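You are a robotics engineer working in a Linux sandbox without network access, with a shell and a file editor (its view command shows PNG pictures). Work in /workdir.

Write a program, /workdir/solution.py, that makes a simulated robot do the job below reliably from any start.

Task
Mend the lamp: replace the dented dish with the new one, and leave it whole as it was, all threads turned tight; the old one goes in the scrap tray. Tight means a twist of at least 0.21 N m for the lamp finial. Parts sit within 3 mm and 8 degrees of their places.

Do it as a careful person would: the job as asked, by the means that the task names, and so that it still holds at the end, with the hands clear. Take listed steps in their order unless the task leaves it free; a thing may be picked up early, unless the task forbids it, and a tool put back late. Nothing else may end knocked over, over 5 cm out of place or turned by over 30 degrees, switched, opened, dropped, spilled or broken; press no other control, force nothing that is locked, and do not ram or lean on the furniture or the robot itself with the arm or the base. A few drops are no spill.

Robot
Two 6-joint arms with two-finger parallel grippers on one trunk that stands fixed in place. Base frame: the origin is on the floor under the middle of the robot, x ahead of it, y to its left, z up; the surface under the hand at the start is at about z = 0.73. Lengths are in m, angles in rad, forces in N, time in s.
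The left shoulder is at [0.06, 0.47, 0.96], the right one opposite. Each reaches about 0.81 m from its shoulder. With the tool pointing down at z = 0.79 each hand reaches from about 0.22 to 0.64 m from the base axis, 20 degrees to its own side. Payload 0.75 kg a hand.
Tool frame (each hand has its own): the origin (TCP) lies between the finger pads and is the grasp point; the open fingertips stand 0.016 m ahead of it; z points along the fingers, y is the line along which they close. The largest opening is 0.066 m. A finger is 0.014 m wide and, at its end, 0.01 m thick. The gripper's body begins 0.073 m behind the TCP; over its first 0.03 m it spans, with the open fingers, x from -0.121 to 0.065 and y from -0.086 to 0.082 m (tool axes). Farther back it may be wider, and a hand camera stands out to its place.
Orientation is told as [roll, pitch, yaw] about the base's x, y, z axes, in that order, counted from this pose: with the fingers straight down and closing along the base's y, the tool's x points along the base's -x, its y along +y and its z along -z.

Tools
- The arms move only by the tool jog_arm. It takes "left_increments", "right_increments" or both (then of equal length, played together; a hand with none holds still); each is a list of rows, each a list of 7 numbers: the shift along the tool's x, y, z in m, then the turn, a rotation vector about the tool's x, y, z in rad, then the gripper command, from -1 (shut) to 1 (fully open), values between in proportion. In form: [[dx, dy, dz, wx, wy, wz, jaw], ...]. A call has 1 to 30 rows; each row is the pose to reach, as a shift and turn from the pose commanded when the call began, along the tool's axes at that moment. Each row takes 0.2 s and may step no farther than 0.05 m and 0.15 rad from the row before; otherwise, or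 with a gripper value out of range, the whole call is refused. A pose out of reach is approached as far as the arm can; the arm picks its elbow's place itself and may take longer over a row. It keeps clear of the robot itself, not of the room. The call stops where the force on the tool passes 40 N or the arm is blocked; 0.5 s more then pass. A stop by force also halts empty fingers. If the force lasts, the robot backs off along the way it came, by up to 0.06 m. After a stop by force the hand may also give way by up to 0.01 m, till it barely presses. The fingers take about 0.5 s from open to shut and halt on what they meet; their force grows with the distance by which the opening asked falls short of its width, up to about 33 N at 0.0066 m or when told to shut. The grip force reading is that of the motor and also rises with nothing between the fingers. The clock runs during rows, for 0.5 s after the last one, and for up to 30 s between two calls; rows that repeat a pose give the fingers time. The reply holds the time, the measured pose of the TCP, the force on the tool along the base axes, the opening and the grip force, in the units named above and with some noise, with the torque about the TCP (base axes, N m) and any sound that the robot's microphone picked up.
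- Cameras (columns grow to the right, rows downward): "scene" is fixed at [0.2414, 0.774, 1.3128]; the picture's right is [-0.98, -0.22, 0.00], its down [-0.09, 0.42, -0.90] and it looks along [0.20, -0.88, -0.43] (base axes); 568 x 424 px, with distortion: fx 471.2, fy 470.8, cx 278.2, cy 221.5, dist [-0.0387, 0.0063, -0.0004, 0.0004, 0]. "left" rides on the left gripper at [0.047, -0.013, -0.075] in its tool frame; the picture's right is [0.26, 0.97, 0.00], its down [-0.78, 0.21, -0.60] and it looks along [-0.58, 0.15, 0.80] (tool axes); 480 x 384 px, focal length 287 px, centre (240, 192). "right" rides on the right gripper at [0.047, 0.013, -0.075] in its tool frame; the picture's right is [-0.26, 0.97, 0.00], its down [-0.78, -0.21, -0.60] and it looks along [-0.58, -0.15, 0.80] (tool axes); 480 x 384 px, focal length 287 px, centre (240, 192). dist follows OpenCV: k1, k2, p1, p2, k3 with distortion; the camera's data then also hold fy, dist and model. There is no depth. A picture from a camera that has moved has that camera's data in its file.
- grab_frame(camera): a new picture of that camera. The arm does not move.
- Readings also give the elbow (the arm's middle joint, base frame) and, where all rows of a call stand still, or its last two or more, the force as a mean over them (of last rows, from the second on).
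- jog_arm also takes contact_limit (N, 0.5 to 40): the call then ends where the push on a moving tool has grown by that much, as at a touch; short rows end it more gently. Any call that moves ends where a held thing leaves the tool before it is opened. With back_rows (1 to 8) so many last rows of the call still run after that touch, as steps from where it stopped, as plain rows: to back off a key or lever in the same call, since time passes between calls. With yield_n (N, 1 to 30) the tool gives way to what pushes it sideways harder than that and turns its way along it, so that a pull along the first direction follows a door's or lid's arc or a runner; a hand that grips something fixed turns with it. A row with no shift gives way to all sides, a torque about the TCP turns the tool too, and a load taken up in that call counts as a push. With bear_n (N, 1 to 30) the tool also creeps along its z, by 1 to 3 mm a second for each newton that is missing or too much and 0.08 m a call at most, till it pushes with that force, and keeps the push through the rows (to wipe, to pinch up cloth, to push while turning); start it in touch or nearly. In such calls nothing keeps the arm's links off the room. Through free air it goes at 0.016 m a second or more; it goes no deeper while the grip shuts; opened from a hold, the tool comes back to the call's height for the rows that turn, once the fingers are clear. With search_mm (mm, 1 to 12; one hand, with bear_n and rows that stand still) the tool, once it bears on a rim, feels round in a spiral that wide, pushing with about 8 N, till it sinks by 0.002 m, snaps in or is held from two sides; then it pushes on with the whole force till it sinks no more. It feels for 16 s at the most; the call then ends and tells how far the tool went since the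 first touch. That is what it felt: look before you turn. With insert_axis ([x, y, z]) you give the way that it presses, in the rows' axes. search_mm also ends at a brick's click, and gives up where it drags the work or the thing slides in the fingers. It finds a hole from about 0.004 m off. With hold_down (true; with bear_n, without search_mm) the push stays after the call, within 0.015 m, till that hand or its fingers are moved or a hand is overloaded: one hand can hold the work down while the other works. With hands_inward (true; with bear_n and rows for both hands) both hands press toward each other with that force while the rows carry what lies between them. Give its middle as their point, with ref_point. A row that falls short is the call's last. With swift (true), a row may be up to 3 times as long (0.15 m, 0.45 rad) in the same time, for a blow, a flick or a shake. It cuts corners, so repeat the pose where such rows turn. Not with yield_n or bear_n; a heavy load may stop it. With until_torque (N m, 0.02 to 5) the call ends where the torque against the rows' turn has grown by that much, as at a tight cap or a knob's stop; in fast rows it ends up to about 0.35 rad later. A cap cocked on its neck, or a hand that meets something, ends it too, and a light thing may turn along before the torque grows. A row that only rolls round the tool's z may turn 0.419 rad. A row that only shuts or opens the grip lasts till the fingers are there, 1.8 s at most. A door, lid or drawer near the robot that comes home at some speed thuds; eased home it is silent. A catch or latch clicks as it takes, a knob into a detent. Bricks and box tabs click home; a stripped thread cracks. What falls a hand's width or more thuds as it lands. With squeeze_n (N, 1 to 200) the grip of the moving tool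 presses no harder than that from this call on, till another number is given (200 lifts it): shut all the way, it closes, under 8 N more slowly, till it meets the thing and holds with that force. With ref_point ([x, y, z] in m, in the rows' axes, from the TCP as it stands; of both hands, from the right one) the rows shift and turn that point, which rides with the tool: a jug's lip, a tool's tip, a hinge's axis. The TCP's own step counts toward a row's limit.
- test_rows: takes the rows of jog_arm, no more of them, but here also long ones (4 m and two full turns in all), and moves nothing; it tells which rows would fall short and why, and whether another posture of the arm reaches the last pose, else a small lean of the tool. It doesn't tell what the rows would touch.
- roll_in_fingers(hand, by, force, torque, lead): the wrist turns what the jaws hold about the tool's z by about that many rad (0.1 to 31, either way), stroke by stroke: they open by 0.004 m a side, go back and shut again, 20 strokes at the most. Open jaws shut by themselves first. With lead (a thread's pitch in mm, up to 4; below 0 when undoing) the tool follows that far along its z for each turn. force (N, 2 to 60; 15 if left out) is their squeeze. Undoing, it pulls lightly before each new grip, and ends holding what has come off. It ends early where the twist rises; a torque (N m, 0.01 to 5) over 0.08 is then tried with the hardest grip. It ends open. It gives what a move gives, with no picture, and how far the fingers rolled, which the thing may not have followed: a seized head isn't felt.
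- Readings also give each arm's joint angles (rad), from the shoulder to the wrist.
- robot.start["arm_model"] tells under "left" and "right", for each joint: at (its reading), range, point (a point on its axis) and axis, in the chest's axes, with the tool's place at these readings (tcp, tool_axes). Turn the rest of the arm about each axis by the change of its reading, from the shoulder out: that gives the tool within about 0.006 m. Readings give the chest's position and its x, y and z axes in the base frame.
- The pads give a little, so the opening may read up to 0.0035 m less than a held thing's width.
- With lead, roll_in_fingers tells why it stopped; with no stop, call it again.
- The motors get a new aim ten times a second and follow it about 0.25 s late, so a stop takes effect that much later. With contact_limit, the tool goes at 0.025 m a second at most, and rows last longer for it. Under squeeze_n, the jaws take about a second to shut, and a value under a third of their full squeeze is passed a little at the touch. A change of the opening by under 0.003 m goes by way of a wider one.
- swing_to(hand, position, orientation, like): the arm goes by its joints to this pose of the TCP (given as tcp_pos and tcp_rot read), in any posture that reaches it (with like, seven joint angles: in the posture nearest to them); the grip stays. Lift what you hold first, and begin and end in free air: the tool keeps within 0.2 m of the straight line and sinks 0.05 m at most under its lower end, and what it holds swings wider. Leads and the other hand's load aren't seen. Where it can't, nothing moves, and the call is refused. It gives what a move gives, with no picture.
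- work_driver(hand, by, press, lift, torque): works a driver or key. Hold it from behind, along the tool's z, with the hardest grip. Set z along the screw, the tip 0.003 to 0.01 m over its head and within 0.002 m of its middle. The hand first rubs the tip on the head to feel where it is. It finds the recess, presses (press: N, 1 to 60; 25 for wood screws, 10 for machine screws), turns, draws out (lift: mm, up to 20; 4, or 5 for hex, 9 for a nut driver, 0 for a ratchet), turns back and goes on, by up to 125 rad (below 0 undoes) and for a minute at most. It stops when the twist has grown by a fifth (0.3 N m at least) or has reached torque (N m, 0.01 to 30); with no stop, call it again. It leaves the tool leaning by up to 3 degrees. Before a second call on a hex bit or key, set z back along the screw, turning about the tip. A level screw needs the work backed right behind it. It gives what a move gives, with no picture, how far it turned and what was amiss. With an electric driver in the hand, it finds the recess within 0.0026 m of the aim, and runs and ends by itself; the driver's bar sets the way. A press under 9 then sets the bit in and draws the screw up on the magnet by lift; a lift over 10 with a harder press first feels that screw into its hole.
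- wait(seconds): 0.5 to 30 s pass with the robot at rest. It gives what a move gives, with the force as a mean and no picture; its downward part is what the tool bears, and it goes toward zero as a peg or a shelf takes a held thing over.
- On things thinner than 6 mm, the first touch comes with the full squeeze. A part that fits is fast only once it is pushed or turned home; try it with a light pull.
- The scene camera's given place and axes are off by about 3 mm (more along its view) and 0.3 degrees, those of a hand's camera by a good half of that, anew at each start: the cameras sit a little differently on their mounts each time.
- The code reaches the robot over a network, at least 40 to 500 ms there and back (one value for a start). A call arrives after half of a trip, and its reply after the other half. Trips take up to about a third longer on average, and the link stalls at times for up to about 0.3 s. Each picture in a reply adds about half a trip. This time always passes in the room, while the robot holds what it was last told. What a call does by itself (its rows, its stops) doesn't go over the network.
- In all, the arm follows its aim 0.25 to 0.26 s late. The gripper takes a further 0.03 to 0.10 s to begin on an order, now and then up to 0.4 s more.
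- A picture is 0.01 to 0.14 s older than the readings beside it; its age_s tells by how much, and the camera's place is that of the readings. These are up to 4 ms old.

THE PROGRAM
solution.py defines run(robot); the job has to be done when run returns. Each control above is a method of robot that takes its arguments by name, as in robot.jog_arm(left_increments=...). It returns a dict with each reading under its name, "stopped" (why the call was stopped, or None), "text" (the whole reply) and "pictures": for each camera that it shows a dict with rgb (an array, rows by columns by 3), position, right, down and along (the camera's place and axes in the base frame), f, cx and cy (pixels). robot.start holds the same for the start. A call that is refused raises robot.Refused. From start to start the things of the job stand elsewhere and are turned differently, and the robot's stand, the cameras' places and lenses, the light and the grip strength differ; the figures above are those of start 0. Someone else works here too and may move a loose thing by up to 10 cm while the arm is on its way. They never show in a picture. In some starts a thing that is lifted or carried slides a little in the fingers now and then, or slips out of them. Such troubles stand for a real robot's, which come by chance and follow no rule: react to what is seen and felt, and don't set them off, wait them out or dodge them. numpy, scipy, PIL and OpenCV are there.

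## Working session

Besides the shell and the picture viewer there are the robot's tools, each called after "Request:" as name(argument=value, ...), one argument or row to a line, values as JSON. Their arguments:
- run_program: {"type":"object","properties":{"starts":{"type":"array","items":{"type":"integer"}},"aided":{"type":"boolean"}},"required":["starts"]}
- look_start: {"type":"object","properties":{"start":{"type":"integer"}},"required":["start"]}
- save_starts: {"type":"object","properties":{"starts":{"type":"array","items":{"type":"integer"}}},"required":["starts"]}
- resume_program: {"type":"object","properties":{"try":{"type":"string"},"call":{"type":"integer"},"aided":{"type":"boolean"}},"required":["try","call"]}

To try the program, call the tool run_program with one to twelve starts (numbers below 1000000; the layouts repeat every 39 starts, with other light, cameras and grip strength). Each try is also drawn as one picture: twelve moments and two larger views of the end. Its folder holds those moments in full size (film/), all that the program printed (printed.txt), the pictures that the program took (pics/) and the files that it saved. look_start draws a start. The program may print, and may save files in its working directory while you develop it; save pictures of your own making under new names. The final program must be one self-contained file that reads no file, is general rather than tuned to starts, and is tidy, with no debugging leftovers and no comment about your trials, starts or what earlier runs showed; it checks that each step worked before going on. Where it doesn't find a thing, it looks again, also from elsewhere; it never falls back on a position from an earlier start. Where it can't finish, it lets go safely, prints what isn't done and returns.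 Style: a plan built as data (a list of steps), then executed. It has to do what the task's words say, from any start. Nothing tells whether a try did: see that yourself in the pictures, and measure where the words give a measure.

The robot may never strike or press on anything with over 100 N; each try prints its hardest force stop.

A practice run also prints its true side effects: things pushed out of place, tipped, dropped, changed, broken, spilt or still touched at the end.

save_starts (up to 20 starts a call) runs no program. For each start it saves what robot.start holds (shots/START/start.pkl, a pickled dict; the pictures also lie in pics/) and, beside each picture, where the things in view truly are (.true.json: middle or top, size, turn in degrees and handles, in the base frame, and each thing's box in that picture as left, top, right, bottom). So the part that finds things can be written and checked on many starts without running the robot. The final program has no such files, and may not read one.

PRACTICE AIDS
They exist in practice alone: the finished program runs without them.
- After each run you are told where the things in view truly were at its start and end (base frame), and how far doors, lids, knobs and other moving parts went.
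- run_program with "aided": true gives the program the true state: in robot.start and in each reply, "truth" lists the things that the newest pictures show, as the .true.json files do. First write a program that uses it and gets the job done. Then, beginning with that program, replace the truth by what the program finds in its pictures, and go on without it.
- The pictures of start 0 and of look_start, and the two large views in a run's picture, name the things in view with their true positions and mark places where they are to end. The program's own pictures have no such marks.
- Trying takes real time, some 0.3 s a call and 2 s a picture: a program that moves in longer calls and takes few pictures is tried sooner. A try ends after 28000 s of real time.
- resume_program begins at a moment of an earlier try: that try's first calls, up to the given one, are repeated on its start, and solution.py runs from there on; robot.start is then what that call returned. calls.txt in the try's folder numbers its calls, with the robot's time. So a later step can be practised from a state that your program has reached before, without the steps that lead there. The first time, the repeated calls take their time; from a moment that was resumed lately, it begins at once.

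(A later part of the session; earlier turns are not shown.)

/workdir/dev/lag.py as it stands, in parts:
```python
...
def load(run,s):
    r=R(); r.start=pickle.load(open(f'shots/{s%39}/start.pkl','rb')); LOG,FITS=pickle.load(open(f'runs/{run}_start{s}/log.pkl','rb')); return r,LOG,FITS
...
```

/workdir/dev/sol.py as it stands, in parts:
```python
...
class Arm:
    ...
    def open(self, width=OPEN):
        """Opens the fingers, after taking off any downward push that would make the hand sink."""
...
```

View /workdir/runs/024_start0/film.png

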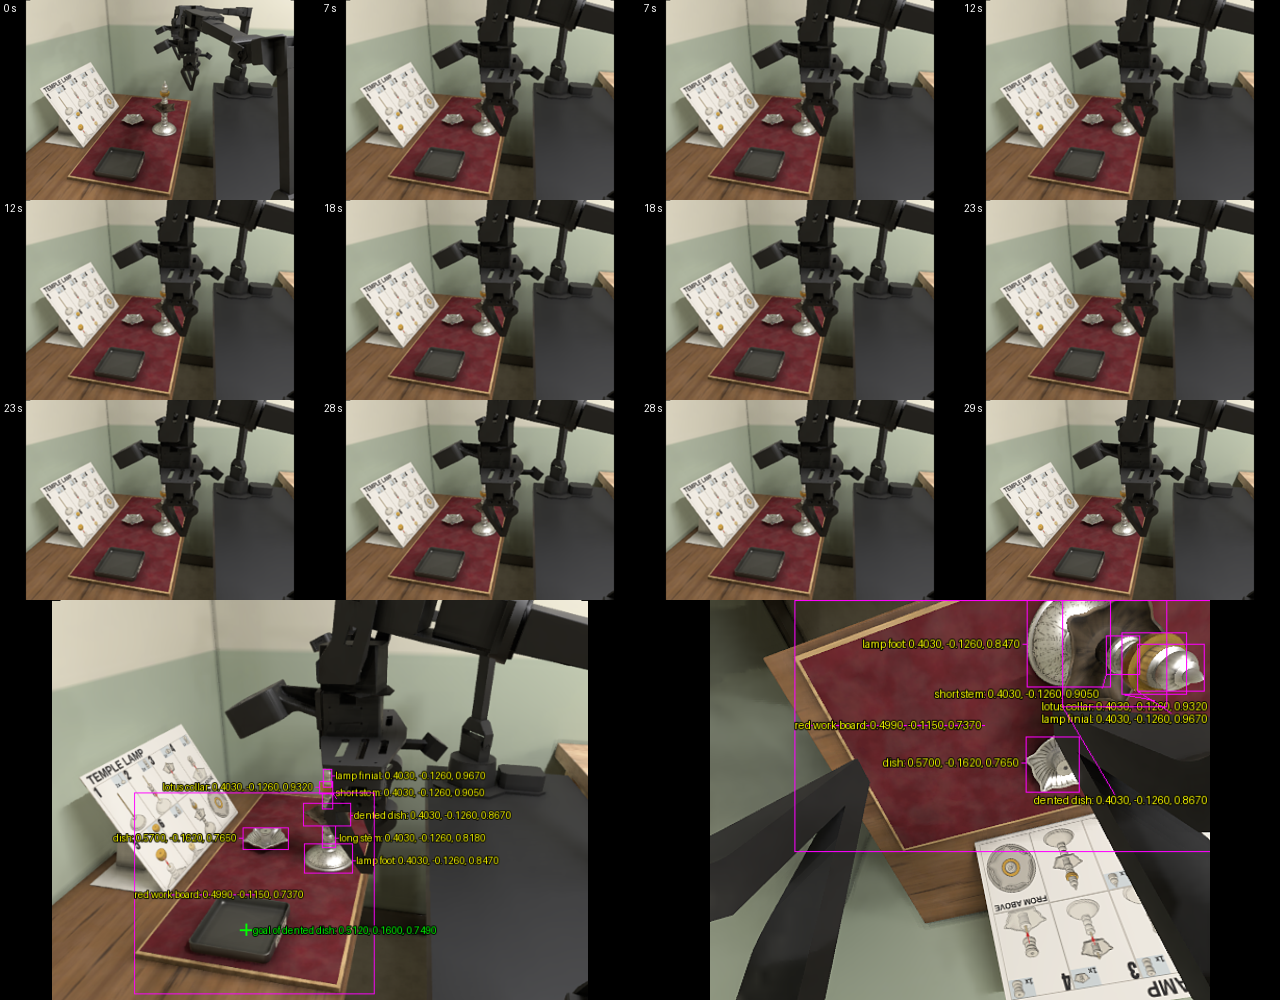

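```bash
cd /workdir; python - <<'E'
import pickle,numpy as np
LOG,_=pickle.load(open('runs/022_start9/log.pkl','rb'))
for n,k,kw,r in LOG:
    if n in (1,5,88,100,108,109,111) and 'truth' in r:
        print(n,[(t['name'],t.get('centre'),t.get('yaw'),t.get('size')) for t in r['truth'] if t['name'] in('dish','lotus collar','lamp foot')])
    if n==101: print(r['text']); print(np.round(np.array(kw['right_increments'])[:10],3))
print([t for t in LOG[107][3]['truth'] if t['name']=='lotus collar'])
E
tail -3 runs/022_start9/calls.txt; ls runs/022_start9; cat runs/022_start9/printed.txt
```

```text
1 [('lamp foot', [0.341, -0.151, 0.847], -81.0, [0.116, 0.116, 0.204]), ('dish', [0.501, -0.239, 0.765], 35.0, [0.104, 0.099, 0.04]), ('lotus collar', [0.341, -0.151, 0.932], -81.0, [0.043, 0.043, 0.018])]
5 [('lamp foot', [0.341, -0.151, 0.847], -81.0, [0.116, 0.116, 0.204]), ('dish', [0.501, -0.239, 0.765], 35.0, [0.104, 0.099, 0.04]), ('lotus collar', [0.341, -0.151, 0.932], -81.0, [0.043, 0.043, 0.018])]
88 [('lamp foot', [0.342, -0.149, 0.847], -77.0, [0.116, 0.116, 0.204]), ('dish', [0.501, -0.239, 0.765], 35.0, [0.104, 0.099, 0.04]), ('lotus collar', [0.342, -0.149, 0.932], -77.0, [0.043, 0.043, 0.018])]
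100 [('lamp foot', [0.342, -0.149, 0.847], -77.0, [0.116, 0.116, 0.204]), ('dish', [0.501, -0.239, 0.765], 35.0, [0.104, 0.099, 0.04]), ('lotus collar', [0.342, -0.15, 0.973], -77.0, [0.043, 0.043, 0.018])]
time_s: 234.7
left_tcp_pos: [0.2703, 0.4186, 1.1189]
left_tcp_rot: [0.018, 0.026, -0.004]
left_wrist_force: [-0.1, 0.0, 0.3]
left_wrist_torque: [-0.01, -0.01, 0.01]
left_width: 0.0658
left_grasp_force: 0.1
left_joint angles: [0.248, -0.431, 0.0, 1.796, -0.01, 1.806, 0.243]
left_elbow: [-0.0081, 0.4872, 1.2553]
right_tcp_pos: [0.4119, -0.2232, 0.9721]
right_tcp_rot: [-0.011, 0.061, 0.588]
right_wrist_force: [-2.8, -0.9, -3.5]
right_wrist_torque: [0.05, -0.16, -0.02]
right_width: 0.0074
right_grasp_force: 0.1
right_joint angles: [0.614, 0.307, 0.0, 1.454, -0.009, 1.443, 0.028]
right_elbow: [0.1792, -0.3858, 1.2282]
right joints allow a turn about the tool's z of: [2.967, -2.967]
chest position: [0.0001, -0.0, 0.9599]
chest axes: [[1.0, 0.0, 0.0], [0.0, 1.0, 0.0], [0.0, 0.0, 1.0]]
heard: thud
stopped in row 8 (right hand): the held thing left the tool; the commanded pose is now the measured one
[[ 0.001  0.    -0.033  0.    -0.013 -0.    -1.   ]
 [ 0.004  0.    -0.059  0.    -0.013 -0.    -1.   ]
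 [-0.001 -0.024 -0.031  0.004  0.011  0.068 -1.   ]
 [-0.002 -0.047 -0.016  0.005  0.01   0.13  -1.   ]
 [-0.001 -0.07  -0.001  0.005  0.009  0.191 -1.   ]
 [ 0.002 -0.093  0.015  0.005  0.008  0.253 -1.   ]
 [ 0.007 -0.116  0.03   0.006  0.007  0.314 -1.   ]
 [ 0.013 -0.138  0.045  0.006  0.007  0.376 -1.   ]
 [ 0.021 -0.159  0.06   0.007  0.006  0.436 -1.   ]
 [ 0.031 -0.18   0.076  0.007  0.006  0.497 -1.   ]]
108 [('lamp foot', [0.342, -0.149, 0.847], -77.0, [0.116, 0.116, 0.204]), ('dish', [0.502, -0.239, 0.765], 35.0, [0.104, 0.099, 0.04]), ('lotus collar', [0.48, -0.236, 0.775], -101.0, [0.043, 0.043, 0.018])]
109 [('lamp foot', [0.342, -0.149, 0.847], -77.0, [0.116, 0.116, 0.204]), ('dish', [0.502, -0.239, 0.765], 35.0, [0.104, 0.099, 0.04]), ('lotus collar', [0.48, -0.236, 0.775], -101.0, [0.043, 0.043, 0.018])]
111 [('lamp foot', [0.342, -0.149, 0.847], -77.0, [0.116, 0.116, 0.204]), ('dish', [0.502, -0.239, 0.765], 35.0, [0.104, 0.099, 0.04]), ('lotus collar', [0.48, -0.236, 0.775], -101.0, [0.043, 0.043, 0.018])]
[{'name': 'lotus collar', 'centre': [0.48, -0.236, 0.775], 'size': [0.043, 0.043, 0.018], 'yaw': -101.0, 'tilt': 88, 'foot_top_z': [0.745, 0.806]}]
204 434.8 s jog_arm
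205 435.6 s jog_arm
206 436.5 s jog_arm
bare.png
calls.txt
dev.txt
film
film.png
fits
log.pkl
pics
printed.txt
solution.py
state
101 Could not take off the collar: the collar slipped out of the fingers
127 Could not take off the collar: the collar is nowhere to be seen
152 Could not take off the collar: the collar is nowhere to be seen
177 Could not take off the collar: the collar is nowhere to be seen
202 Could not take off the collar: the collar is nowhere to be seen
206 Not done: take off the collar; take off the short stem; lay the dented dish in the tray; put on the new dish; put on the short stem; put on the collar; screw on the finial; tighten the finial; take the hands away
```

```bash
cd /workdir/dev; wc -l src/*.py; cat src/a_geom.py src/b_shapes.py
```

```text
   96 src/a_geom.py
  168 src/b_shapes.py
  158 src/c_vision.py
  273 src/d_arm.py
  224 src/e_job.py
  293 src/f_handle.py
  230 src/g_steps.py
 1442 total
"""Mend the temple lamp: swap its dented dish for the new one and tighten the finial again.

The hand cameras find each thing by fitting its outline to the picture. The same fit shows how
far the hand leans from what the motors read, so every grip is aimed relative to the thing itself.
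Lengths are in m and angles in rad, except in the shape tables (mm, degrees).
"""
from collections import namedtuple
from functools import partial

import cv2
import numpy as np
from scipy.spatial.transform import Rotation

MM = 0.001
UP = np.array([0.0, 0.0, 1.0])
TURN = 2 * np.pi


class Trouble(Exception):
    """A step did not work."""


class Dropped(Trouble):
    """The part is no longer in the fingers."""


# ---------------------------------------------------------------- geometry

def rot(vector):
    return Rotation.from_rotvec(vector).as_matrix()


def rotvec(matrix):
    return Rotation.from_matrix(matrix).as_rotvec()


def norm(v):
    return np.linalg.norm(v, axis=-1)


def unit(v):
    return v / np.maximum(norm(v), 1e-12)[..., None]


def bearing(v):
    return np.arctan2(v[..., 1], v[..., 0])


def wrap(angle, period=TURN):
    return (angle + period / 2) % period - period / 2


def turn_onto(a, b):
    """The shortest rotation that takes direction a to direction b."""
    axis = np.cross(a, b)
    return rot(unit(axis) * np.arctan2(norm(axis), a @ b))


class Pose:
    """A place p and axes R (columns). Called on points, it maps them to the outer frame."""

    def __init__(self, p=(0, 0, 0), R=np.eye(3)):
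        self.p, self.R = np.array(p, float), np.array(R, float)

    def __call__(self, points):
        return np.asarray(points) @ self.R.T + self.p

    def __matmul__(self, other):
        return Pose(self(other.p), self.R @ other.R)

    def __add__(self, shift):
        return Pose(self.p + shift, self.R)

    @property
    def inv(self):
        return Pose(-self.R.T @ self.p, self.R.T)

    @property
    def z(self):
        return self.R[:, 2]

    @property
    def yaw(self):
        return bearing((turn_onto(self.z, UP) @ self.R)[:, 0])

    def turned(self, R, about):
        return Pose(about + R @ (self.p - about), R @ self.R)

    def toward(self, other, share):
        return Pose(self.p + share * (other.p - self.p), rot(share * rotvec(other.R @ self.R.T)) @ self.R)


def upright(p, yaw=0.0):
    return Pose(p, rot(yaw * UP))


# ---------------------------------------------------------------- shapes of the things
# edges(eye, step) gives points on the lines that an eye sees, their directions, and the outward
# normal where a line is part of the silhouette. hides(points, rays) tells which points lie behind
# the shape, from samples along their lines of sight. cloud holds points on its surface.

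class Lathe:
    """A turned body, from its outline (radius, height), bottom first."""

    def __init__(self, outline, bore=0.0):
        self.outline = np.reshape(outline, (-1, 2)) * MM
        self.bore = bore * MM
        (_, bottom), (_, top) = self.outline[[0, -1]]
        heights = np.r_[self.outline[:, 1], np.arange(bottom, top, 0.012)]
        radii = np.interp(heights, *self.outline.T[::-1])
        self.cloud = np.array([[r * np.cos(a), r * np.sin(a), z]
                               for r, z in zip(radii, heights) for a in np.arange(16) * TURN / 16])

    def edges(self, eye, step):
        line = np.vstack([[self.bore, self.outline[0, 1]], self.outline, [self.bore, self.outline[-1, 1]]])
        sides = np.diff(line, axis=0)
        normals = unit(sides[:, ::-1] * [1, -1])
        away = norm(eye[:2]) + 1e-9
        rows = [np.zeros((0, 9))]
        for start, side, n in zip(line, sides, normals):
            lever = n[0] * start[0] - n[1] * (eye[2] - start[1])
            if abs(lever) < abs(n[0]) * away:
                count = max(1, round(norm(side) / step))
                grazing = np.arccos(lever / (n[0] * away))
                rows += [[*(start + side * (k + 0.5) / count), angle, *unit(side), 0, *n, 1]
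                         for k in range(count) for angle in (-grazing, grazing)]
        corners = list(zip(line[1:-1], normals[:-1], normals[1:]))
        if self.bore:
            inward = np.array([-1, 0])
            corners += [(line[0], inward, normals[0]), (line[-1], normals[-1], inward)]
        for (r, z), below, above in corners:
            if below[0] * above[1] > below[1] * above[0]:
                angles = np.linspace(-np.pi, np.pi, max(8, int(TURN * r / step)), endpoint=False)
                one, two = (n[0] * (away * np.cos(angles) - r) + n[1] * (eye[2] - z) > 0 for n in (below, above))
                ring = np.tile([r, z, 0, 0, 0, 1, *unit(below + above), 0], (len(angles), 1))
                ring[:, 2], ring[:, 8] = angles, (one != two) & (r > self.bore)
                rows.append(ring[(one != two) | (one & two & (below @ above < 0.6))])
        r, z, angle, along_r, along_z, around, normal_r, normal_z, outer = np.vstack(rows).T[..., None]
        out = np.hstack([np.cos(angle + bearing(eye)), np.sin(angle + bearing(eye)), 0 * angle])
        return (out * r + UP * z, out * along_r + UP * along_z + np.cross(UP, out) * around,
                (out * normal_r + UP * normal_z) * outer)

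    def hides(self, points, rays):
        radius = np.interp(rays[..., 2], *self.outline.T[::-1], left=0, right=0)
        return (np.hypot(rays[..., 0], rays[..., 1]) < radius - 0.4 * MM).any(1)


class Bowl:
    """The five-spouted bowl of a dish, from its rim (angle from a spout, radius), its height,
    and its dents (angle, depth, half width)."""

    def __init__(self, rim, height, dents=()):
        self.table = np.reshape(rim, (-1, 2)) * [np.pi / 180, MM]
        self.dents = np.reshape(dents, (-1, 3)) * [np.pi / 180, MM, np.pi / 180]
        self.height = height * MM
        self.cloud = self.rim(np.arange(30) * TURN / 30)

    def rim(self, angle):
        middle, depth, width = self.dents.T
        dent = np.exp(-0.5 * (wrap(angle[:, None] - middle) / width) ** 2) @ depth
        r = np.interp(np.abs(wrap(angle, SPOUTS)), *self.table.T) - dent
        return np.stack([r * np.cos(angle), r * np.sin(angle), self.height - 0.47 * dent], -1)

    def edges(self, eye, step):
        angle = np.linspace(0, TURN, int(0.25 / step), endpoint=False)
        outer, along = self.rim(angle), unit(self.rim(angle + 0.02) - self.rim(angle - 0.02))
        inner = outer * [0.928, 0.928, 1.02]
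        return np.r_[outer, inner], np.r_[along, along], np.r_[np.cross(along, UP), 0 * along]

    def hides(self, points, rays):
        def depth(q):
            share = norm(q[..., :2]) / np.interp(np.abs(wrap(bearing(q), SPOUTS)), *self.table.T)
            floor = self.height * np.maximum((share - 0.45) / 0.55, 0.16)
            return np.minimum(q[..., 2] - floor, self.height - q[..., 2])

        held_in = (depth(points) > -MM) & (points[:, 2] > 7 * MM) & (rays[:, -1, 2] > points[:, 2] + 0.04)
        return (depth(rays) > 0.3 * MM).any(1) & ~held_in


class Tray:
    """A square tray, from its half widths at the bottom and the rim, and its height."""

    def __init__(self, bottom, rim, height):
        self.rings = ((bottom * MM, 0.0), (rim * MM, height * MM))
        self.cloud = self.edges(UP, 0.015)[0]

    def edges(self, eye, step):
        rows = []
        for out in np.array([[1, 0, 0], [0, 1, 0], [-1, 0, 0], [0, -1, 0]]):
            along, facing = np.cross(UP, out), eye @ out > self.rings[1][0] + 0.1 * eye[2]
            for half, z in self.rings[0 if facing else 1:]:
                rows += [(out * half + along * s + UP * z, along, out * (not (facing and z)))
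                         for s in np.arange(0.012 - half, half - 0.012, step)]
        return np.transpose(rows, (1, 0, 2))

    def hides(self, points, rays):
        return np.zeros(len(points), bool)


class Fingers:
    """The straight edges of the two open fingers, in the tool frame."""

    OUTLINE = np.array([[25, 27.8, -55], [9, 0.5, 15.5], [-0.4, -0.2, 14], [-27.3, 7.5, -55]]) * MM
    hides = Tray.hides

    @classmethod
    def corners(cls, width):
        return [(cls.OUTLINE + [0, width / 2, 0]) * [1, side, 1] for side in (-1, 1)]

    def edges(self, eye, step):
        rows = [(a + (b - a) * share, unit(b - a), np.zeros(3))
                for finger in self.corners(OPEN) for a, b in zip(finger, finger[1:])
                for share in np.linspace(0, 1, int(norm(b - a) / step) + 3)[1:-1]]
        return np.transpose(rows, (1, 0, 2))


OPEN = 0.066          # largest opening of the fingers
SPOUTS = TURN / 5     # angle between two spouts of a dish
BOARD = 0.745         # rough height of the work board
ROD_TIP = 0.203       # above the bottom of the foot
PITCH = 0.001         # of the finial's thread

HUB = Lathe([21.3, 0, 21, 3.5, 11.3, 3.6, 11.2, 14, 12.1, 15, 12.3, 34, 13.1, 35.5, 13.7, 40], 3.5)
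RIM = [0, 59, 2.5, 58.2, 5, 56.2, 8, 53.1, 12, 49.5, 18, 47.7, 36, 47.6]
SHAPES = {
    'foot': [Lathe([58, 0, 59, 3.6, 56, 7.4, 50.3, 13.8, 43.7, 20, 35, 26, 22, 31, 15, 34, 12, 37, 15.5, 40, 14, 44]),
             Lathe([3, 44, 3, ROD_TIP / MM])],
    'long stem': [Lathe([14, 0, 15.5, 1.6, 15.6, 4.8, 13.5, 6.5, 9.5, 8, 13.2, 11.8, 14.5, 16, 14.5, 20.6, 13, 24.6,
                         9.5, 29, 13, 33.4, 14.5, 37.4, 14.5, 42, 13.2, 46.2, 9.5, 50, 13.5, 51.5, 15.6, 53.2,
                         15.5, 56.4, 14, 58], 3.5)],
    'dented dish': [HUB, Bowl(RIM, 21.8, [178.5, 5.5, 10.4, 252, 4.6, 8.3, 323.6, 7.9, 13.8])],
    'new dish': [HUB, Bowl(RIM, 21.8)],
    'short stem': [Lathe([14.4, 0, 15.7, 1.4, 15.7, 5.2, 13.5, 6.5, 9.5, 8, 12.5, 10, 13.6, 13, 12.3, 16, 9.4, 18,
                          12.3, 20, 13.6, 23, 12.5, 26, 9.5, 28, 13.5, 29.5, 15.7, 30.8, 15.7, 34.6, 14.4, 36], 3.5)],
    'collar': [Lathe([14.4, 0, 17.7, 2.3, 20.1, 4.8, 21.5, 8.5, 21.6, 18], 3.5)],
    'finial': [Lathe([14.7, 0, 14.6, 14.2, 7.6, 16.3, 11.3, 19.3, 13, 23, 12.8, 26.9, 10.6, 30.9, 5.5, 34, 8, 35.8,
                      4, 38.1, 4.5, 41.1, 3.1, 47, 0.4, 52])],
    'tray': [Tray(73, 75, 24)],
}

# seat: height of the part's bottom in the lamp. The pads, 'ahead' of the TCP, take it at the
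# height 'grip', where it is 'width' wide; they come to it with the given opening.
Part = namedtuple('Part', 'seat height grip ahead width opening')
PARTS = {
    'foot': Part(0.0, 0.044, 0, 0, 0, 0),
    'long stem': Part(0.044, 0.058, 0, 0, 0, 0),
    'dented dish': Part(0.102, 0.040, 0.037, 0.0, 0.0265, 0.052),
    'new dish': Part(0.102, 0.040, 0.037, 0.0, 0.0265, 0.052),
    'short stem': Part(0.142, 0.036, 0.032, -0.006, 0.0296, OPEN),
    'collar': Part(0.178, 0.018, 0.014, 0.007, 0.0425, OPEN),
    'finial': Part(0.196, 0.052, 0.010, 0.010, 0.0283, OPEN),
}


def model_of(name):
    """A model is a list of (shape, height of its bottom)."""
    return [(shape, 0.0) for shape in SHAPES[name]]


def cloud_of(model):
    points = np.vstack([shape.cloud + level * UP for shape, level in model])
    return points[np.unique(np.round(points / 0.012), axis=0, return_index=True)[1]]
```

```bash
cd /workdir/dev; cat src/c_vision.py src/d_arm.py
```

```text
# ---------------------------------------------------------------- finding a shape in a picture

# score: the share of its visible edge points that a fit found; count: how many are visible;
# on_red: the share of its silhouette that stands out from the board; merit: for ranking fits.
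Fit = namedtuple('Fit', 'pose score count on_red merit', defaults=(0.0, 0, 0.0, 0.0))


def best_of(fits):
    return max(fits, key=lambda fit: fit.merit)


def sample(image, uv, mode=cv2.INTER_LINEAR):
    grid = np.clip(uv, -9, 9999).astype(np.float32).reshape(len(uv), -1, 2)
    return cv2.remap(image, grid, None, mode).reshape(uv.shape[:-1] + image.shape[2:])


def doubled(normals):
    """Directions as (cos, sin) of twice their angle, so that opposite ones are alike."""
    return np.stack([normals[:, 0] ** 2 - normals[:, 1] ** 2, 2 * normals[:, 0] * normals[:, 1]], 1)


def uncertainty(pose, pivot, shift, lean=0.002, spin=0.002, aim=0.0):
    """Covariance of a pose's (shift, turn): its own, and that of the camera's aim about the pivot."""
    own = np.diag(np.r_[np.broadcast_to(shift, 3), lean, lean, spin] ** 2)
    lever = np.r_[np.cross(np.eye(3), pose.p - pivot).T, np.eye(3)]
    return own + lever @ lever.T * aim ** 2


class Picture:
    """A hand camera's picture, as maps of its edges and of the board's red."""

    def __init__(self, shot, tool, mount):
        self.rgb, self.tool, self.camera = shot['rgb'], tool, tool @ mount
        self.f, self.centre = shot['f'], np.array([shot['cx'], shot['cy']]) - 0.5
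        smooth = cv2.GaussianBlur(self.rgb.astype(np.float32), (0, 0), 0.8)
        gx, gy = (cv2.Sobel(smooth, -1, *order) / 8 for order in ((1, 0), (0, 1)))
        xx, yy, xy = (gx * gx).sum(2), (gy * gy).sum(2), (gx * gy).sum(2)
        self.tensor = np.dstack([xx - yy, 2 * xy, xx + yy])
        self.field = self.tensor[..., :2] / (self.tensor[..., 2:] + 60)
        self.red = np.clip((np.log(smooth + 8) @ np.float32([1, -2, 1]) - 0.15) / 0.35, 0, 1)
        self.free = np.zeros(xx.shape, np.uint8)
        self.free[3:-3, 3:-3] = 1

    def project(self, points):
        local = (points - self.camera.p) @ self.camera.R
        return local[..., :2] / np.maximum(local[..., 2:], 0.005) * self.f + self.centre

    def shows(self, uv):
        return sample(self.free, uv, cv2.INTER_NEAREST) > 0

    def cover(self, uv):
        """Leaves the region around these picture points out of all later fits."""
        hull = cv2.convexHull(np.round(uv).astype(np.int32))
        cv2.fillPoly(self.free, [hull], 0)
        cv2.polylines(self.free, [hull], True, 0, 7)

    def cover_fingers(self, width):
        for corners in Fingers.corners(width):
            a, b, c, d = self.project(self.tool(corners))
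            self.cover(np.array([b + 900 * unit(a - b), b, c, c + 900 * unit(d - c)]))

    def cover_thing(self, model, pose):
        points = pose(np.vstack([shape.cloud + level * UP for shape, level in model]))
        if ((points - self.camera.p) @ self.camera.z).min() > 0.01:
            self.cover(self.project(points))

    def outline(self, model, pose, spacing=3.0):
        """The model's visible edges in its own frame: rows of point, direction, normal, shape number."""
        eye = pose.inv(self.camera.p)
        rows = []
        for number, (shape, level) in enumerate(model):
            step = spacing * norm(eye - (level + 0.02) * UP) / self.f
            points, along, outward = shape.edges(eye - level * UP, step)
            rows.append(np.c_[points + level * UP, along, outward, np.full(len(points), number)])
        edges = np.vstack(rows)
        rays = edges[:, None, :3] + unit(eye - edges[:, None, :3]) * np.linspace(0.04, 0.42, 45)[:, None] ** 2
        for shape, level in model:
            seen = ~shape.hides(edges[:, :3] - level * UP, rays - level * UP)
            edges, rays = edges[seen], rays[seen]
        return edges

    def lines(self, edges, pose):
        """The edge points in space, in the picture, and their outward normals in the picture."""
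        points = pose(edges[:, :3])
        uv = self.project(points)
        along, outward = (self.project(points + 1e-4 * edges[:, k:k + 3] @ pose.R.T) - uv for k in (3, 6))
        normals = unit(along)[:, ::-1] * [1, -1]
        return points, uv, normals * np.where((outward * normals).sum(1) < 0, -1, 1)[:, None]

    def match(self, edges, pose, reach):
        """For each edge point: how a step of the pose moves it, how far along its normal the picture has
        that edge, how surely, how much redder it is outside, and whether the point is in view."""
        points, uv, normals = self.lines(edges, pose)
        offsets = np.arange(-reach - 1, reach + 1.1, 0.5)
        across = uv[:, None] + offsets[:, None] * normals[:, None]
        tensor = sample(self.tensor, across)
        strength = np.sqrt(np.maximum(2 * (tensor[..., :2] * doubled(normals)[:, None]).sum(2) - tensor[..., 2], 0))
        outside, inside = (sample(self.red, across + side * normals[:, None]) for side in (2.5, -2.5))
        redder = (outside - inside) * edges[:, 6:9].any(1)[:, None]
        merit = ((1 + 0.8 * redder) * strength / (strength + 12) * np.exp(-0.5 * (offsets / reach) ** 2))[:, 1:-1]
        merit *= (strength[:, 1:-1] >= strength[:, :-2]) & (strength[:, 1:-1] > strength[:, 2:])
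        each, best = np.arange(len(uv)), merit.argmax(1) + 1
        before, peak, after = (strength[each, best + k] for k in (-1, 0, 1))
        offset = offsets[best] + np.clip((before - after) / np.minimum(before - 2 * peak + after, -1e-6), -1, 1) / 4
        sure = (merit.max(1) > 0) * peak ** 2 / (peak ** 2 + 40) * np.minimum(1 + 0.8 * redder[each, best], 1)
        slope = np.c_[normals * self.f, -(normals * (uv - self.centre)).sum(1)] @ self.camera.R.T
        slope /= np.maximum((points - self.camera.p) @ self.camera.z, 0.005)[:, None]
        return np.c_[slope, np.cross(points - pose.p, slope)], offset, sure, redder[each, best], self.shows(uv)

    def refine(self, model, pose, prior, spread, rounds=((8, 6), (4, 3, 2), (2, 2))):
        """Robust Gauss-Newton fit of the pose; spread is its covariance around the prior."""
        stiffness = np.linalg.inv(spread)
        for reaches in rounds:
            edges = self.outline(model, pose)
            if len(edges) < 8:
                return Fit(pose)
            for reach in reaches:
                jacobian, offset, sure, redder, shown = self.match(edges, pose, reach)
                drift = np.r_[pose.p - prior.p, rotvec(pose.R @ prior.R.T)]
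                step = np.zeros(6)
                for _ in range(4):
                    weight = 0.25 * shown * sure / ((reach / 3) ** 2 + (offset - jacobian @ step) ** 2)
                    step = np.linalg.solve(jacobian.T * weight @ jacobian + stiffness,
                                           jacobian.T @ (weight * offset) - stiffness @ drift)
                pose = Pose(pose.p + step[:3], rot(step[3:]) @ pose.R)
        good = shown * sure * np.exp(-0.5 * ((offset - jacobian @ step) / 0.9) ** 2)
        count, silhouette = int(shown.sum()), (shown & edges[:, 6:9].any(1)).sum()
        return Fit(pose, good.sum() / max(count, 1), count, good @ redder / max(silhouette, 1),
                   good @ (1 + 0.8 * redder) - 0.25 * count)

    def search(self, model, priors, spread, tries=4000, keep=4):
        """Tries many poses around the priors on blurred edge maps, then refines the best few."""
        fields = [cv2.GaussianBlur(self.field * self.free[..., None], (0, 0), blur) for blur in (5, 3.5, 2.5)]
        random, root = np.random.default_rng(0), np.linalg.cholesky(spread)
        hopefuls = []
        for prior in priors:
            edges = self.outline(model, prior, 6.0)
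            if len(edges) < 8:
                continue
            edges = edges[::len(edges) // 160 + 1]
            points, _, normals = self.lines(edges, prior)
            best = np.zeros((1, 6))
            for field, count, width in zip(fields, (tries, tries // 3, tries // 4), (1, 0.25, 0.1)):
                steps = best[np.arange(count) % len(best)] + width * random.normal(size=(count, 6)) @ root.T
                steps = np.r_[best, steps]
                uv = self.project((points - prior.p) @ rot(-steps[:, 3:]) + prior.p + steps[:, None, :3])
                score = (sample(field, uv) * doubled(normals)).sum(2).mean(1)
                order = np.argsort(-score)[:40]
                best = steps[order]
            tried = []
            for k in order:
                if all(norm(uv[k] - uv[other]).mean() > 6 for other in tried):
                    tried.append(k)
                    hopefuls.append((score[k], Pose(prior.p + steps[k, :3], rot(steps[k, 3:]) @ prior.R), prior))
        hopefuls.sort(key=lambda h: -h[0])
        fits = [self.refine(model, pose, prior, spread) for _, pose, prior in hopefuls[:keep]]
        return best_of(fits + [self.refine(model, priors[0], priors[0], spread, ((4, 3), (2, 2)))])

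# ---------------------------------------------------------------- moving an arm
# Joints: heading, rise of the upper arm, bend of the elbow, forearm roll, wrist pitch, hand roll.

LOWEST = np.array([-2.2, 0.19, 0.1, -2.2, 0.28, -2.95])
HIGHEST = np.array([2.2, 2.6, 2.6, 2.2, 2.12, 2.95])
FINGERS_DOWN = np.diag([-1.0, 1.0, -1.0])


def euler(axes, angles):
    return Rotation.from_euler(axes, angles).as_matrix()


def camera_pose(shot):
    return Pose(shot['position'], rot(rotvec(np.transpose([shot['right'], shot['down'], shot['along']]))))


class Arm:
    """One arm. Its poses are those of the true hand, as far as its camera has shown them."""

    def __init__(self, robot, side):
        self.robot, self.side = robot, side
        model = robot.start['arm_model'][side]
        shoulder, elbow, wrist = np.array(model['point'])[[1, 3, 5]]
        self.shoulder = shoulder + robot.start['chest position']
        self.upper, self.fore, self.hand = norm(elbow - shoulder), norm(wrist - elbow), norm(model['tcp'] - wrist)
        self.true_turn = np.eye(3)      # from the hand's axes as read to its true axes
        self.turns = {}                 # the same, as last seen at each thing
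        self.ways = np.zeros(6)         # at which end of its play each joint stands
        self.jaw = 1.0
        self.load = self.load_pose = None
        self.note(robot.start)
        self.given_mount = self.mount = self.as_read.inv @ camera_pose(robot.start['pictures'][side])

    def note(self, reply):
        self.reply = reply
        self.as_read = Pose(self.read('tcp_pos'), euler('xyz', self.read('tcp_rot')) @ FINGERS_DOWN)

    def read(self, name):
        return np.array(self.reply[f'{self.side}_{name}'])

    @property
    def tool(self):
        return Pose(self.as_read.p, self.true_turn @ self.as_read.R)

    @property
    def q(self):
        return self.solve(self.tool)[0]

    def recall(self, thing):
        """The hand's error changes with the posture, so a return to a thing goes by what was seen there."""
        self.true_turn = self.turns.get(thing, self.true_turn)

    def heading_to(self, point):
        return bearing(point - self.shoulder)

    def solve(self, pose):
        """The joints for a pose, and how far the arm could still stretch there."""
        R = self.true_turn.T @ pose.R
        wrist = pose.p - self.hand * R[:, 2] - self.shoulder
        a, b, c = self.upper, self.fore, norm(wrist)
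        bend = np.arccos(np.clip((c * c - a * a - b * b) / (2 * a * b), -1, 1))
        rise = np.arctan2(wrist[2], norm(wrist[:2])) + np.arctan2(b * np.sin(bend), a + b * np.cos(bend))
        M = euler('ZY', [bearing(wrist), np.pi / 2 - rise + bend]).T @ R
        q = [bearing(wrist), rise, bend, bearing(M[:, 2]), np.arccos(np.clip(M[2, 2], -1, 1)), bearing(M[2] * [-1, 1, 0])]
        return np.array(q), a + b - c

    def reaches(self, pose, spare=0.005):
        q, stretch = self.solve(pose)
        return stretch >= spare and (q > LOWEST).all() and (q < HIGHEST).all()

    def links(self, q):
        """Elbow, wrist, TCP and hand axes (as read) for rows of joints."""
        heading, rise, bend = np.atleast_2d(q).T[:3]
        upper = euler('ZY', np.c_[heading, np.pi / 2 - rise])
        fore = euler('ZY', np.c_[heading, np.pi / 2 - rise + bend])
        R = fore @ euler('ZYZ', np.atleast_2d(q)[:, 3:])
        elbow = self.shoulder + self.upper * upper[..., 2]
        wrist = elbow + self.fore * fore[..., 2]
        return elbow, wrist, wrist + self.hand * R[..., 2], R

    def within_reach(self, pose):
        """The pose, with the fingers tipped outward as far as it takes to reach it."""
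        sideways = rot(self.heading_to(pose.p) * UP)[:, 1]
        for tip in np.arange(0, 1.0, 0.03):
            tipped = pose.turned(rot(-tip * sideways), pose.p)
            if self.solve(tipped)[1] >= 0.008:
                break
        return tipped

    def boxes(self):
        """Boxes in the tool frame (lowest and highest corner) that hold the hand and its load."""
        half = self.read('width') / 2
        boxes = [[[-0.014, -half - 0.016, -0.02], [0.014, half + 0.016, 0.016]],
                 [[-0.03, -half - 0.03, -0.073], [0.03, half + 0.03, -0.02]],
                 [[-0.121, -0.088, -0.14], [0.067, 0.088, -0.073]],
                 [[-0.05, -0.05, -0.24], [0.05, 0.05, -0.14]]]
        return np.array(boxes)

    def body(self):
        """Points on this arm, for the other one to keep away from."""
        elbow, wrist, _, _ = self.links(self.q)
        corners = [np.where([k & 1, k & 2, k & 4], high, low) for low, high in self.boxes() for k in range(8)]
        return np.vstack([np.linspace(self.shoulder, elbow[0], 7), np.linspace(elbow[0], wrist[0], 7), self.tool(corners)])

    def gaps(self, q, obstacles):
        """For rows of joints, the least distance to the obstacles (rows of point and radius)."""
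        elbow, wrist, tcp, R = self.links(q)
        R = self.true_turn @ R
        points, radius = obstacles[:, :3], obstacles[:, 3]
        local = (points - tcp[:, None]) @ R
        gaps = [norm(np.maximum(np.maximum(low - local, local - high), 0)) for low, high in self.boxes()]
        axis, offset = unit(wrist - elbow)[:, None], points - elbow[:, None]
        gaps.append(norm(offset - axis * np.clip((offset * axis).sum(2), 0, self.fore)[..., None]) - 0.04)
        if self.load:
            local = self.load_pose.inv(local)
            girth = max(norm(shape.cloud[:, :2]).max() for shape in SHAPES[self.load])
            half = PARTS[self.load].height / 2
            gaps.append(np.hypot(np.maximum(norm(local[..., :2]) - girth, 0),
                                 np.maximum(np.abs(local[..., 2] - half) - half, 0)))
        body = np.array([[x, y, -0.073] for x in (-0.121, 0.067) for y in (-0.088, 0.088)])
        lowest = (tcp[:, 2:] + R[:, 2] @ body.T).min(1)
        return np.minimum((np.min(gaps, 0) - radius).min(1), lowest - BOARD)

    def jog(self, rows, **options):
        rows = [[*map(float, row), self.jaw] for row in rows]
        self.note(self.robot.jog_arm(**{self.side + '_increments': rows}, **options))
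        stopped = self.reply['stopped']
        if stopped and 'left the tool' in stopped:
            raise Dropped(f'the {self.load} slipped out of the fingers')
        return stopped

    def aim_for(self, q):
        """A joint trails its aim by its play. The shoulder's play and sag grow with the arm's lever."""
        lever = self.upper * np.cos(q[1]) + self.fore * np.cos(q[1] - q[2])
        play, sag = np.array([[2, 1.5 + 22 * lever, 5.5, 4, 4, 3], [0, 40 * lever, 0, 0, 0, 0]]) / 1000
        return q + self.ways * play + sag

    def follow(self, path, pace=1.0, relax=False, **options):
        """Goes through rows of joints, aiming beyond each by the joints' play. Returns why it stopped.
        With relax, the aim comes back to the middle of the play at the end, so that nothing creeps on."""
        fine = [self.q]
        for q in path:
            _, _, tcp, R = self.links(np.linspace(fine[-1], q, 9))
            shift = norm(np.diff(tcp, axis=0)).max() / 0.03
            turn = norm(rotvec(R[1:] @ R[:-1].transpose(0, 2, 1))).max() / 0.095
            fine += list(np.linspace(fine[-1], q, int(8 * max(shift, turn) / pace) + 2)[1:])
        for first in range(1, len(fine), 26):
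            last = self.q
            aims = [self.aim_for(last)]
            for q in fine[first:first + 26]:
                self.ways = np.where(np.abs(q - last) > 0.0008, np.sign(q - last), self.ways)
                aims.append(self.aim_for(q))
                last = q
            if relax and last is fine[-1]:
                self.ways = np.zeros(6)
                aims += [aims[-1]] * 2 + [self.aim_for(last)] * 2
            _, _, tcp, R = self.links(aims)
            stopped = self.jog(np.c_[(tcp[1:] - tcp[0]) @ R[0], rotvec(R[0].T @ R[1:])], **options)
            if stopped and not options:
                raise Trouble(f'the {self.side} arm was stopped: {stopped}')
            if stopped:
                return stopped
        return None

    def move(self, goal, pace=0.6, relax=True):
        """Moves the TCP on a straight line."""
        start = self.tool
        count = int(norm(goal.p - start.p) / (0.025 * pace)) + 1
        path = [self.solve(self.within_reach(start.toward(goal, (k + 1) / count)))[0] for k in range(count)]
        if np.abs(np.diff([self.q, *path], axis=0)).max() > 2:
            raise Trouble(f'the {self.side} wrist cannot turn that way')
        self.follow(path, pace, relax)

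    def settle(self, goal, within=(0.001, 0.001, 0.0015)):
        """Moves there, and again until the hand has arrived within these limits along its axes."""
        for attempt in range(8):
            miss = goal.inv @ self.tool
            if norm(miss.p / within) < 1 + 0.1 * attempt and norm(rotvec(miss.R)) < 0.015:
                break
            self.move(goal)

    def travel(self, goal, obstacles):
        """Goes to a pose by the shortest way that keeps clear of the obstacles."""
        ends = self.q, self.solve(goal)[0]
        if not self.reaches(goal, 0.002):
            raise Trouble(f'the {self.side} hand cannot reach {goal.p.round(3)}')

        def raised(pose, height, pull):
            inward = -rot(self.heading_to(pose.p) * UP)[:, 0]
            via = self.within_reach(pose + max(height - pose.p[2], 0) * UP + pull * inward)
            return np.clip(self.solve(via)[0], LOWEST, HIGHEST)

        def cost(route):
            legs = list(zip(route, route[1:]))
            path = np.vstack([np.linspace(a, b, int(np.abs(b - a)[:5].max() / 0.03 + abs(b - a)[5] / 0.15) + 2)
                              for a, b in legs])
            gaps = self.gaps(path, obstacles)
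            _, _, tcp, _ = self.links(path)
            steps = norm(np.diff(tcp, axis=0)) + 0.03 * np.abs(np.diff(path[:, 5]))
            blocked = gaps.min() < min(0.012, gaps[0] - 0.003, gaps[-1] - 0.003)
            return 100 * blocked + steps @ (1 + (np.maximum(0.05 - gaps[1:], 0) / 0.01) ** 2), gaps.min()

        least, gap = cost(ends)
        route = ends
        if gap < 0.04:
            for height in (0.0, 0.9, 0.97, 1.04, 1.1):
                for pull in (0.0, 0.08, 0.18):
                    one, two = raised(self.tool, height, pull), raised(goal, height, pull)
                    for vias in ([one], [two], [one, two]):
                        price = cost([ends[0], *vias, ends[1]])[0]
                        if price < least:
                            least, route = price, [ends[0], *vias, ends[1]]
        if least >= 100:
            raise Trouble(f'the {self.side} hand has no free way to {goal.p.round(3)}')
        self.follow(route[1:], relax=True)

    def strain(self, poses, obstacles):
        """For each pose, how cramped and contorted the arm is there; infinite where it will not do."""
        solved = [self.solve(pose) for pose in poses]
        q, stretch = (np.array(column) for column in zip(*solved))
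        possible = (stretch > 0.008) & (q > LOWEST).all(1) & (q < HIGHEST).all(1)
        gaps = np.zeros(len(q))
        if possible.any():
            gaps[possible] = self.gaps(q[possible], obstacles)
        costs = 60 * np.maximum(0.045 - gaps, 0) + 15 * np.maximum(0.03 - stretch, 0) + 2 * np.maximum(0.55 - q[:, 4], 0)
        costs += 0.3 * np.abs(q[:, 3]) + 0.1 * np.abs(q[:, 5]) + 2 * (np.abs(q[:, 5]) > 2.7)
        return np.where(gaps > 0.012, costs, np.inf)

    def roll(self, by, step=0.38, **options):
        """Turns the hand about its own z. Returns why it stopped."""
        count = int(abs(by) / step) + 1
        self.ways[5] = np.sign(by)
        return self.jog([[0, 0, 0, 0, 0, by * (k + 1) / count] for k in range(count)], **options)

    def open(self, width=OPEN):
        """Opens the fingers, after taking off any downward push that would make the hand sink."""
        push = self.read('wrist_force')[2] - 4
        if push > 0 and self.jaw == -1:
            self.jog([np.r_[min(push, 15) * MM * self.tool.R[2], 0, 0, 0]])
            self.ways = np.zeros(6)
        self.jaw = 2 * width / OPEN - 1
        self.jog([np.zeros(6)])

    def shut(self, force):
        self.jaw = -1.0
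        self.jog([np.zeros(6)], squeeze_n=force)
        return float(self.read('width'))

    def pressing(self, force):
        """The options for a move in which the hand bears straight down with this force."""
        return dict(bear_n=force, insert_axis=(-self.tool.R[2]).tolist())

    def press_down(self, force, depth, **options):
        """Lowers the hand by about this depth, or until it bears on something."""
        self.jog(np.zeros((int(depth / 0.004) + 1, 6)), **self.pressing(force), **options)

    def twist(self):
        """The torque with which the hand turns about its own z."""
        return -self.read('wrist_torque') @ self.tool.z

    def picture(self, covered=True):
        shot = self.robot.grab_frame(camera=self.side)['pictures'][self.side]
        self.as_read = camera_pose(shot) @ self.given_mount.inv
        picture = Picture(shot, self.tool, self.mount)
        if covered:
            self.cover_hand(picture)
        return picture

    def cover_hand(self, picture):
        picture.cover_fingers(self.read('width'))
        if self.load:
            picture.cover_thing(model_of(self.load), self.tool @ self.load_pose)
```

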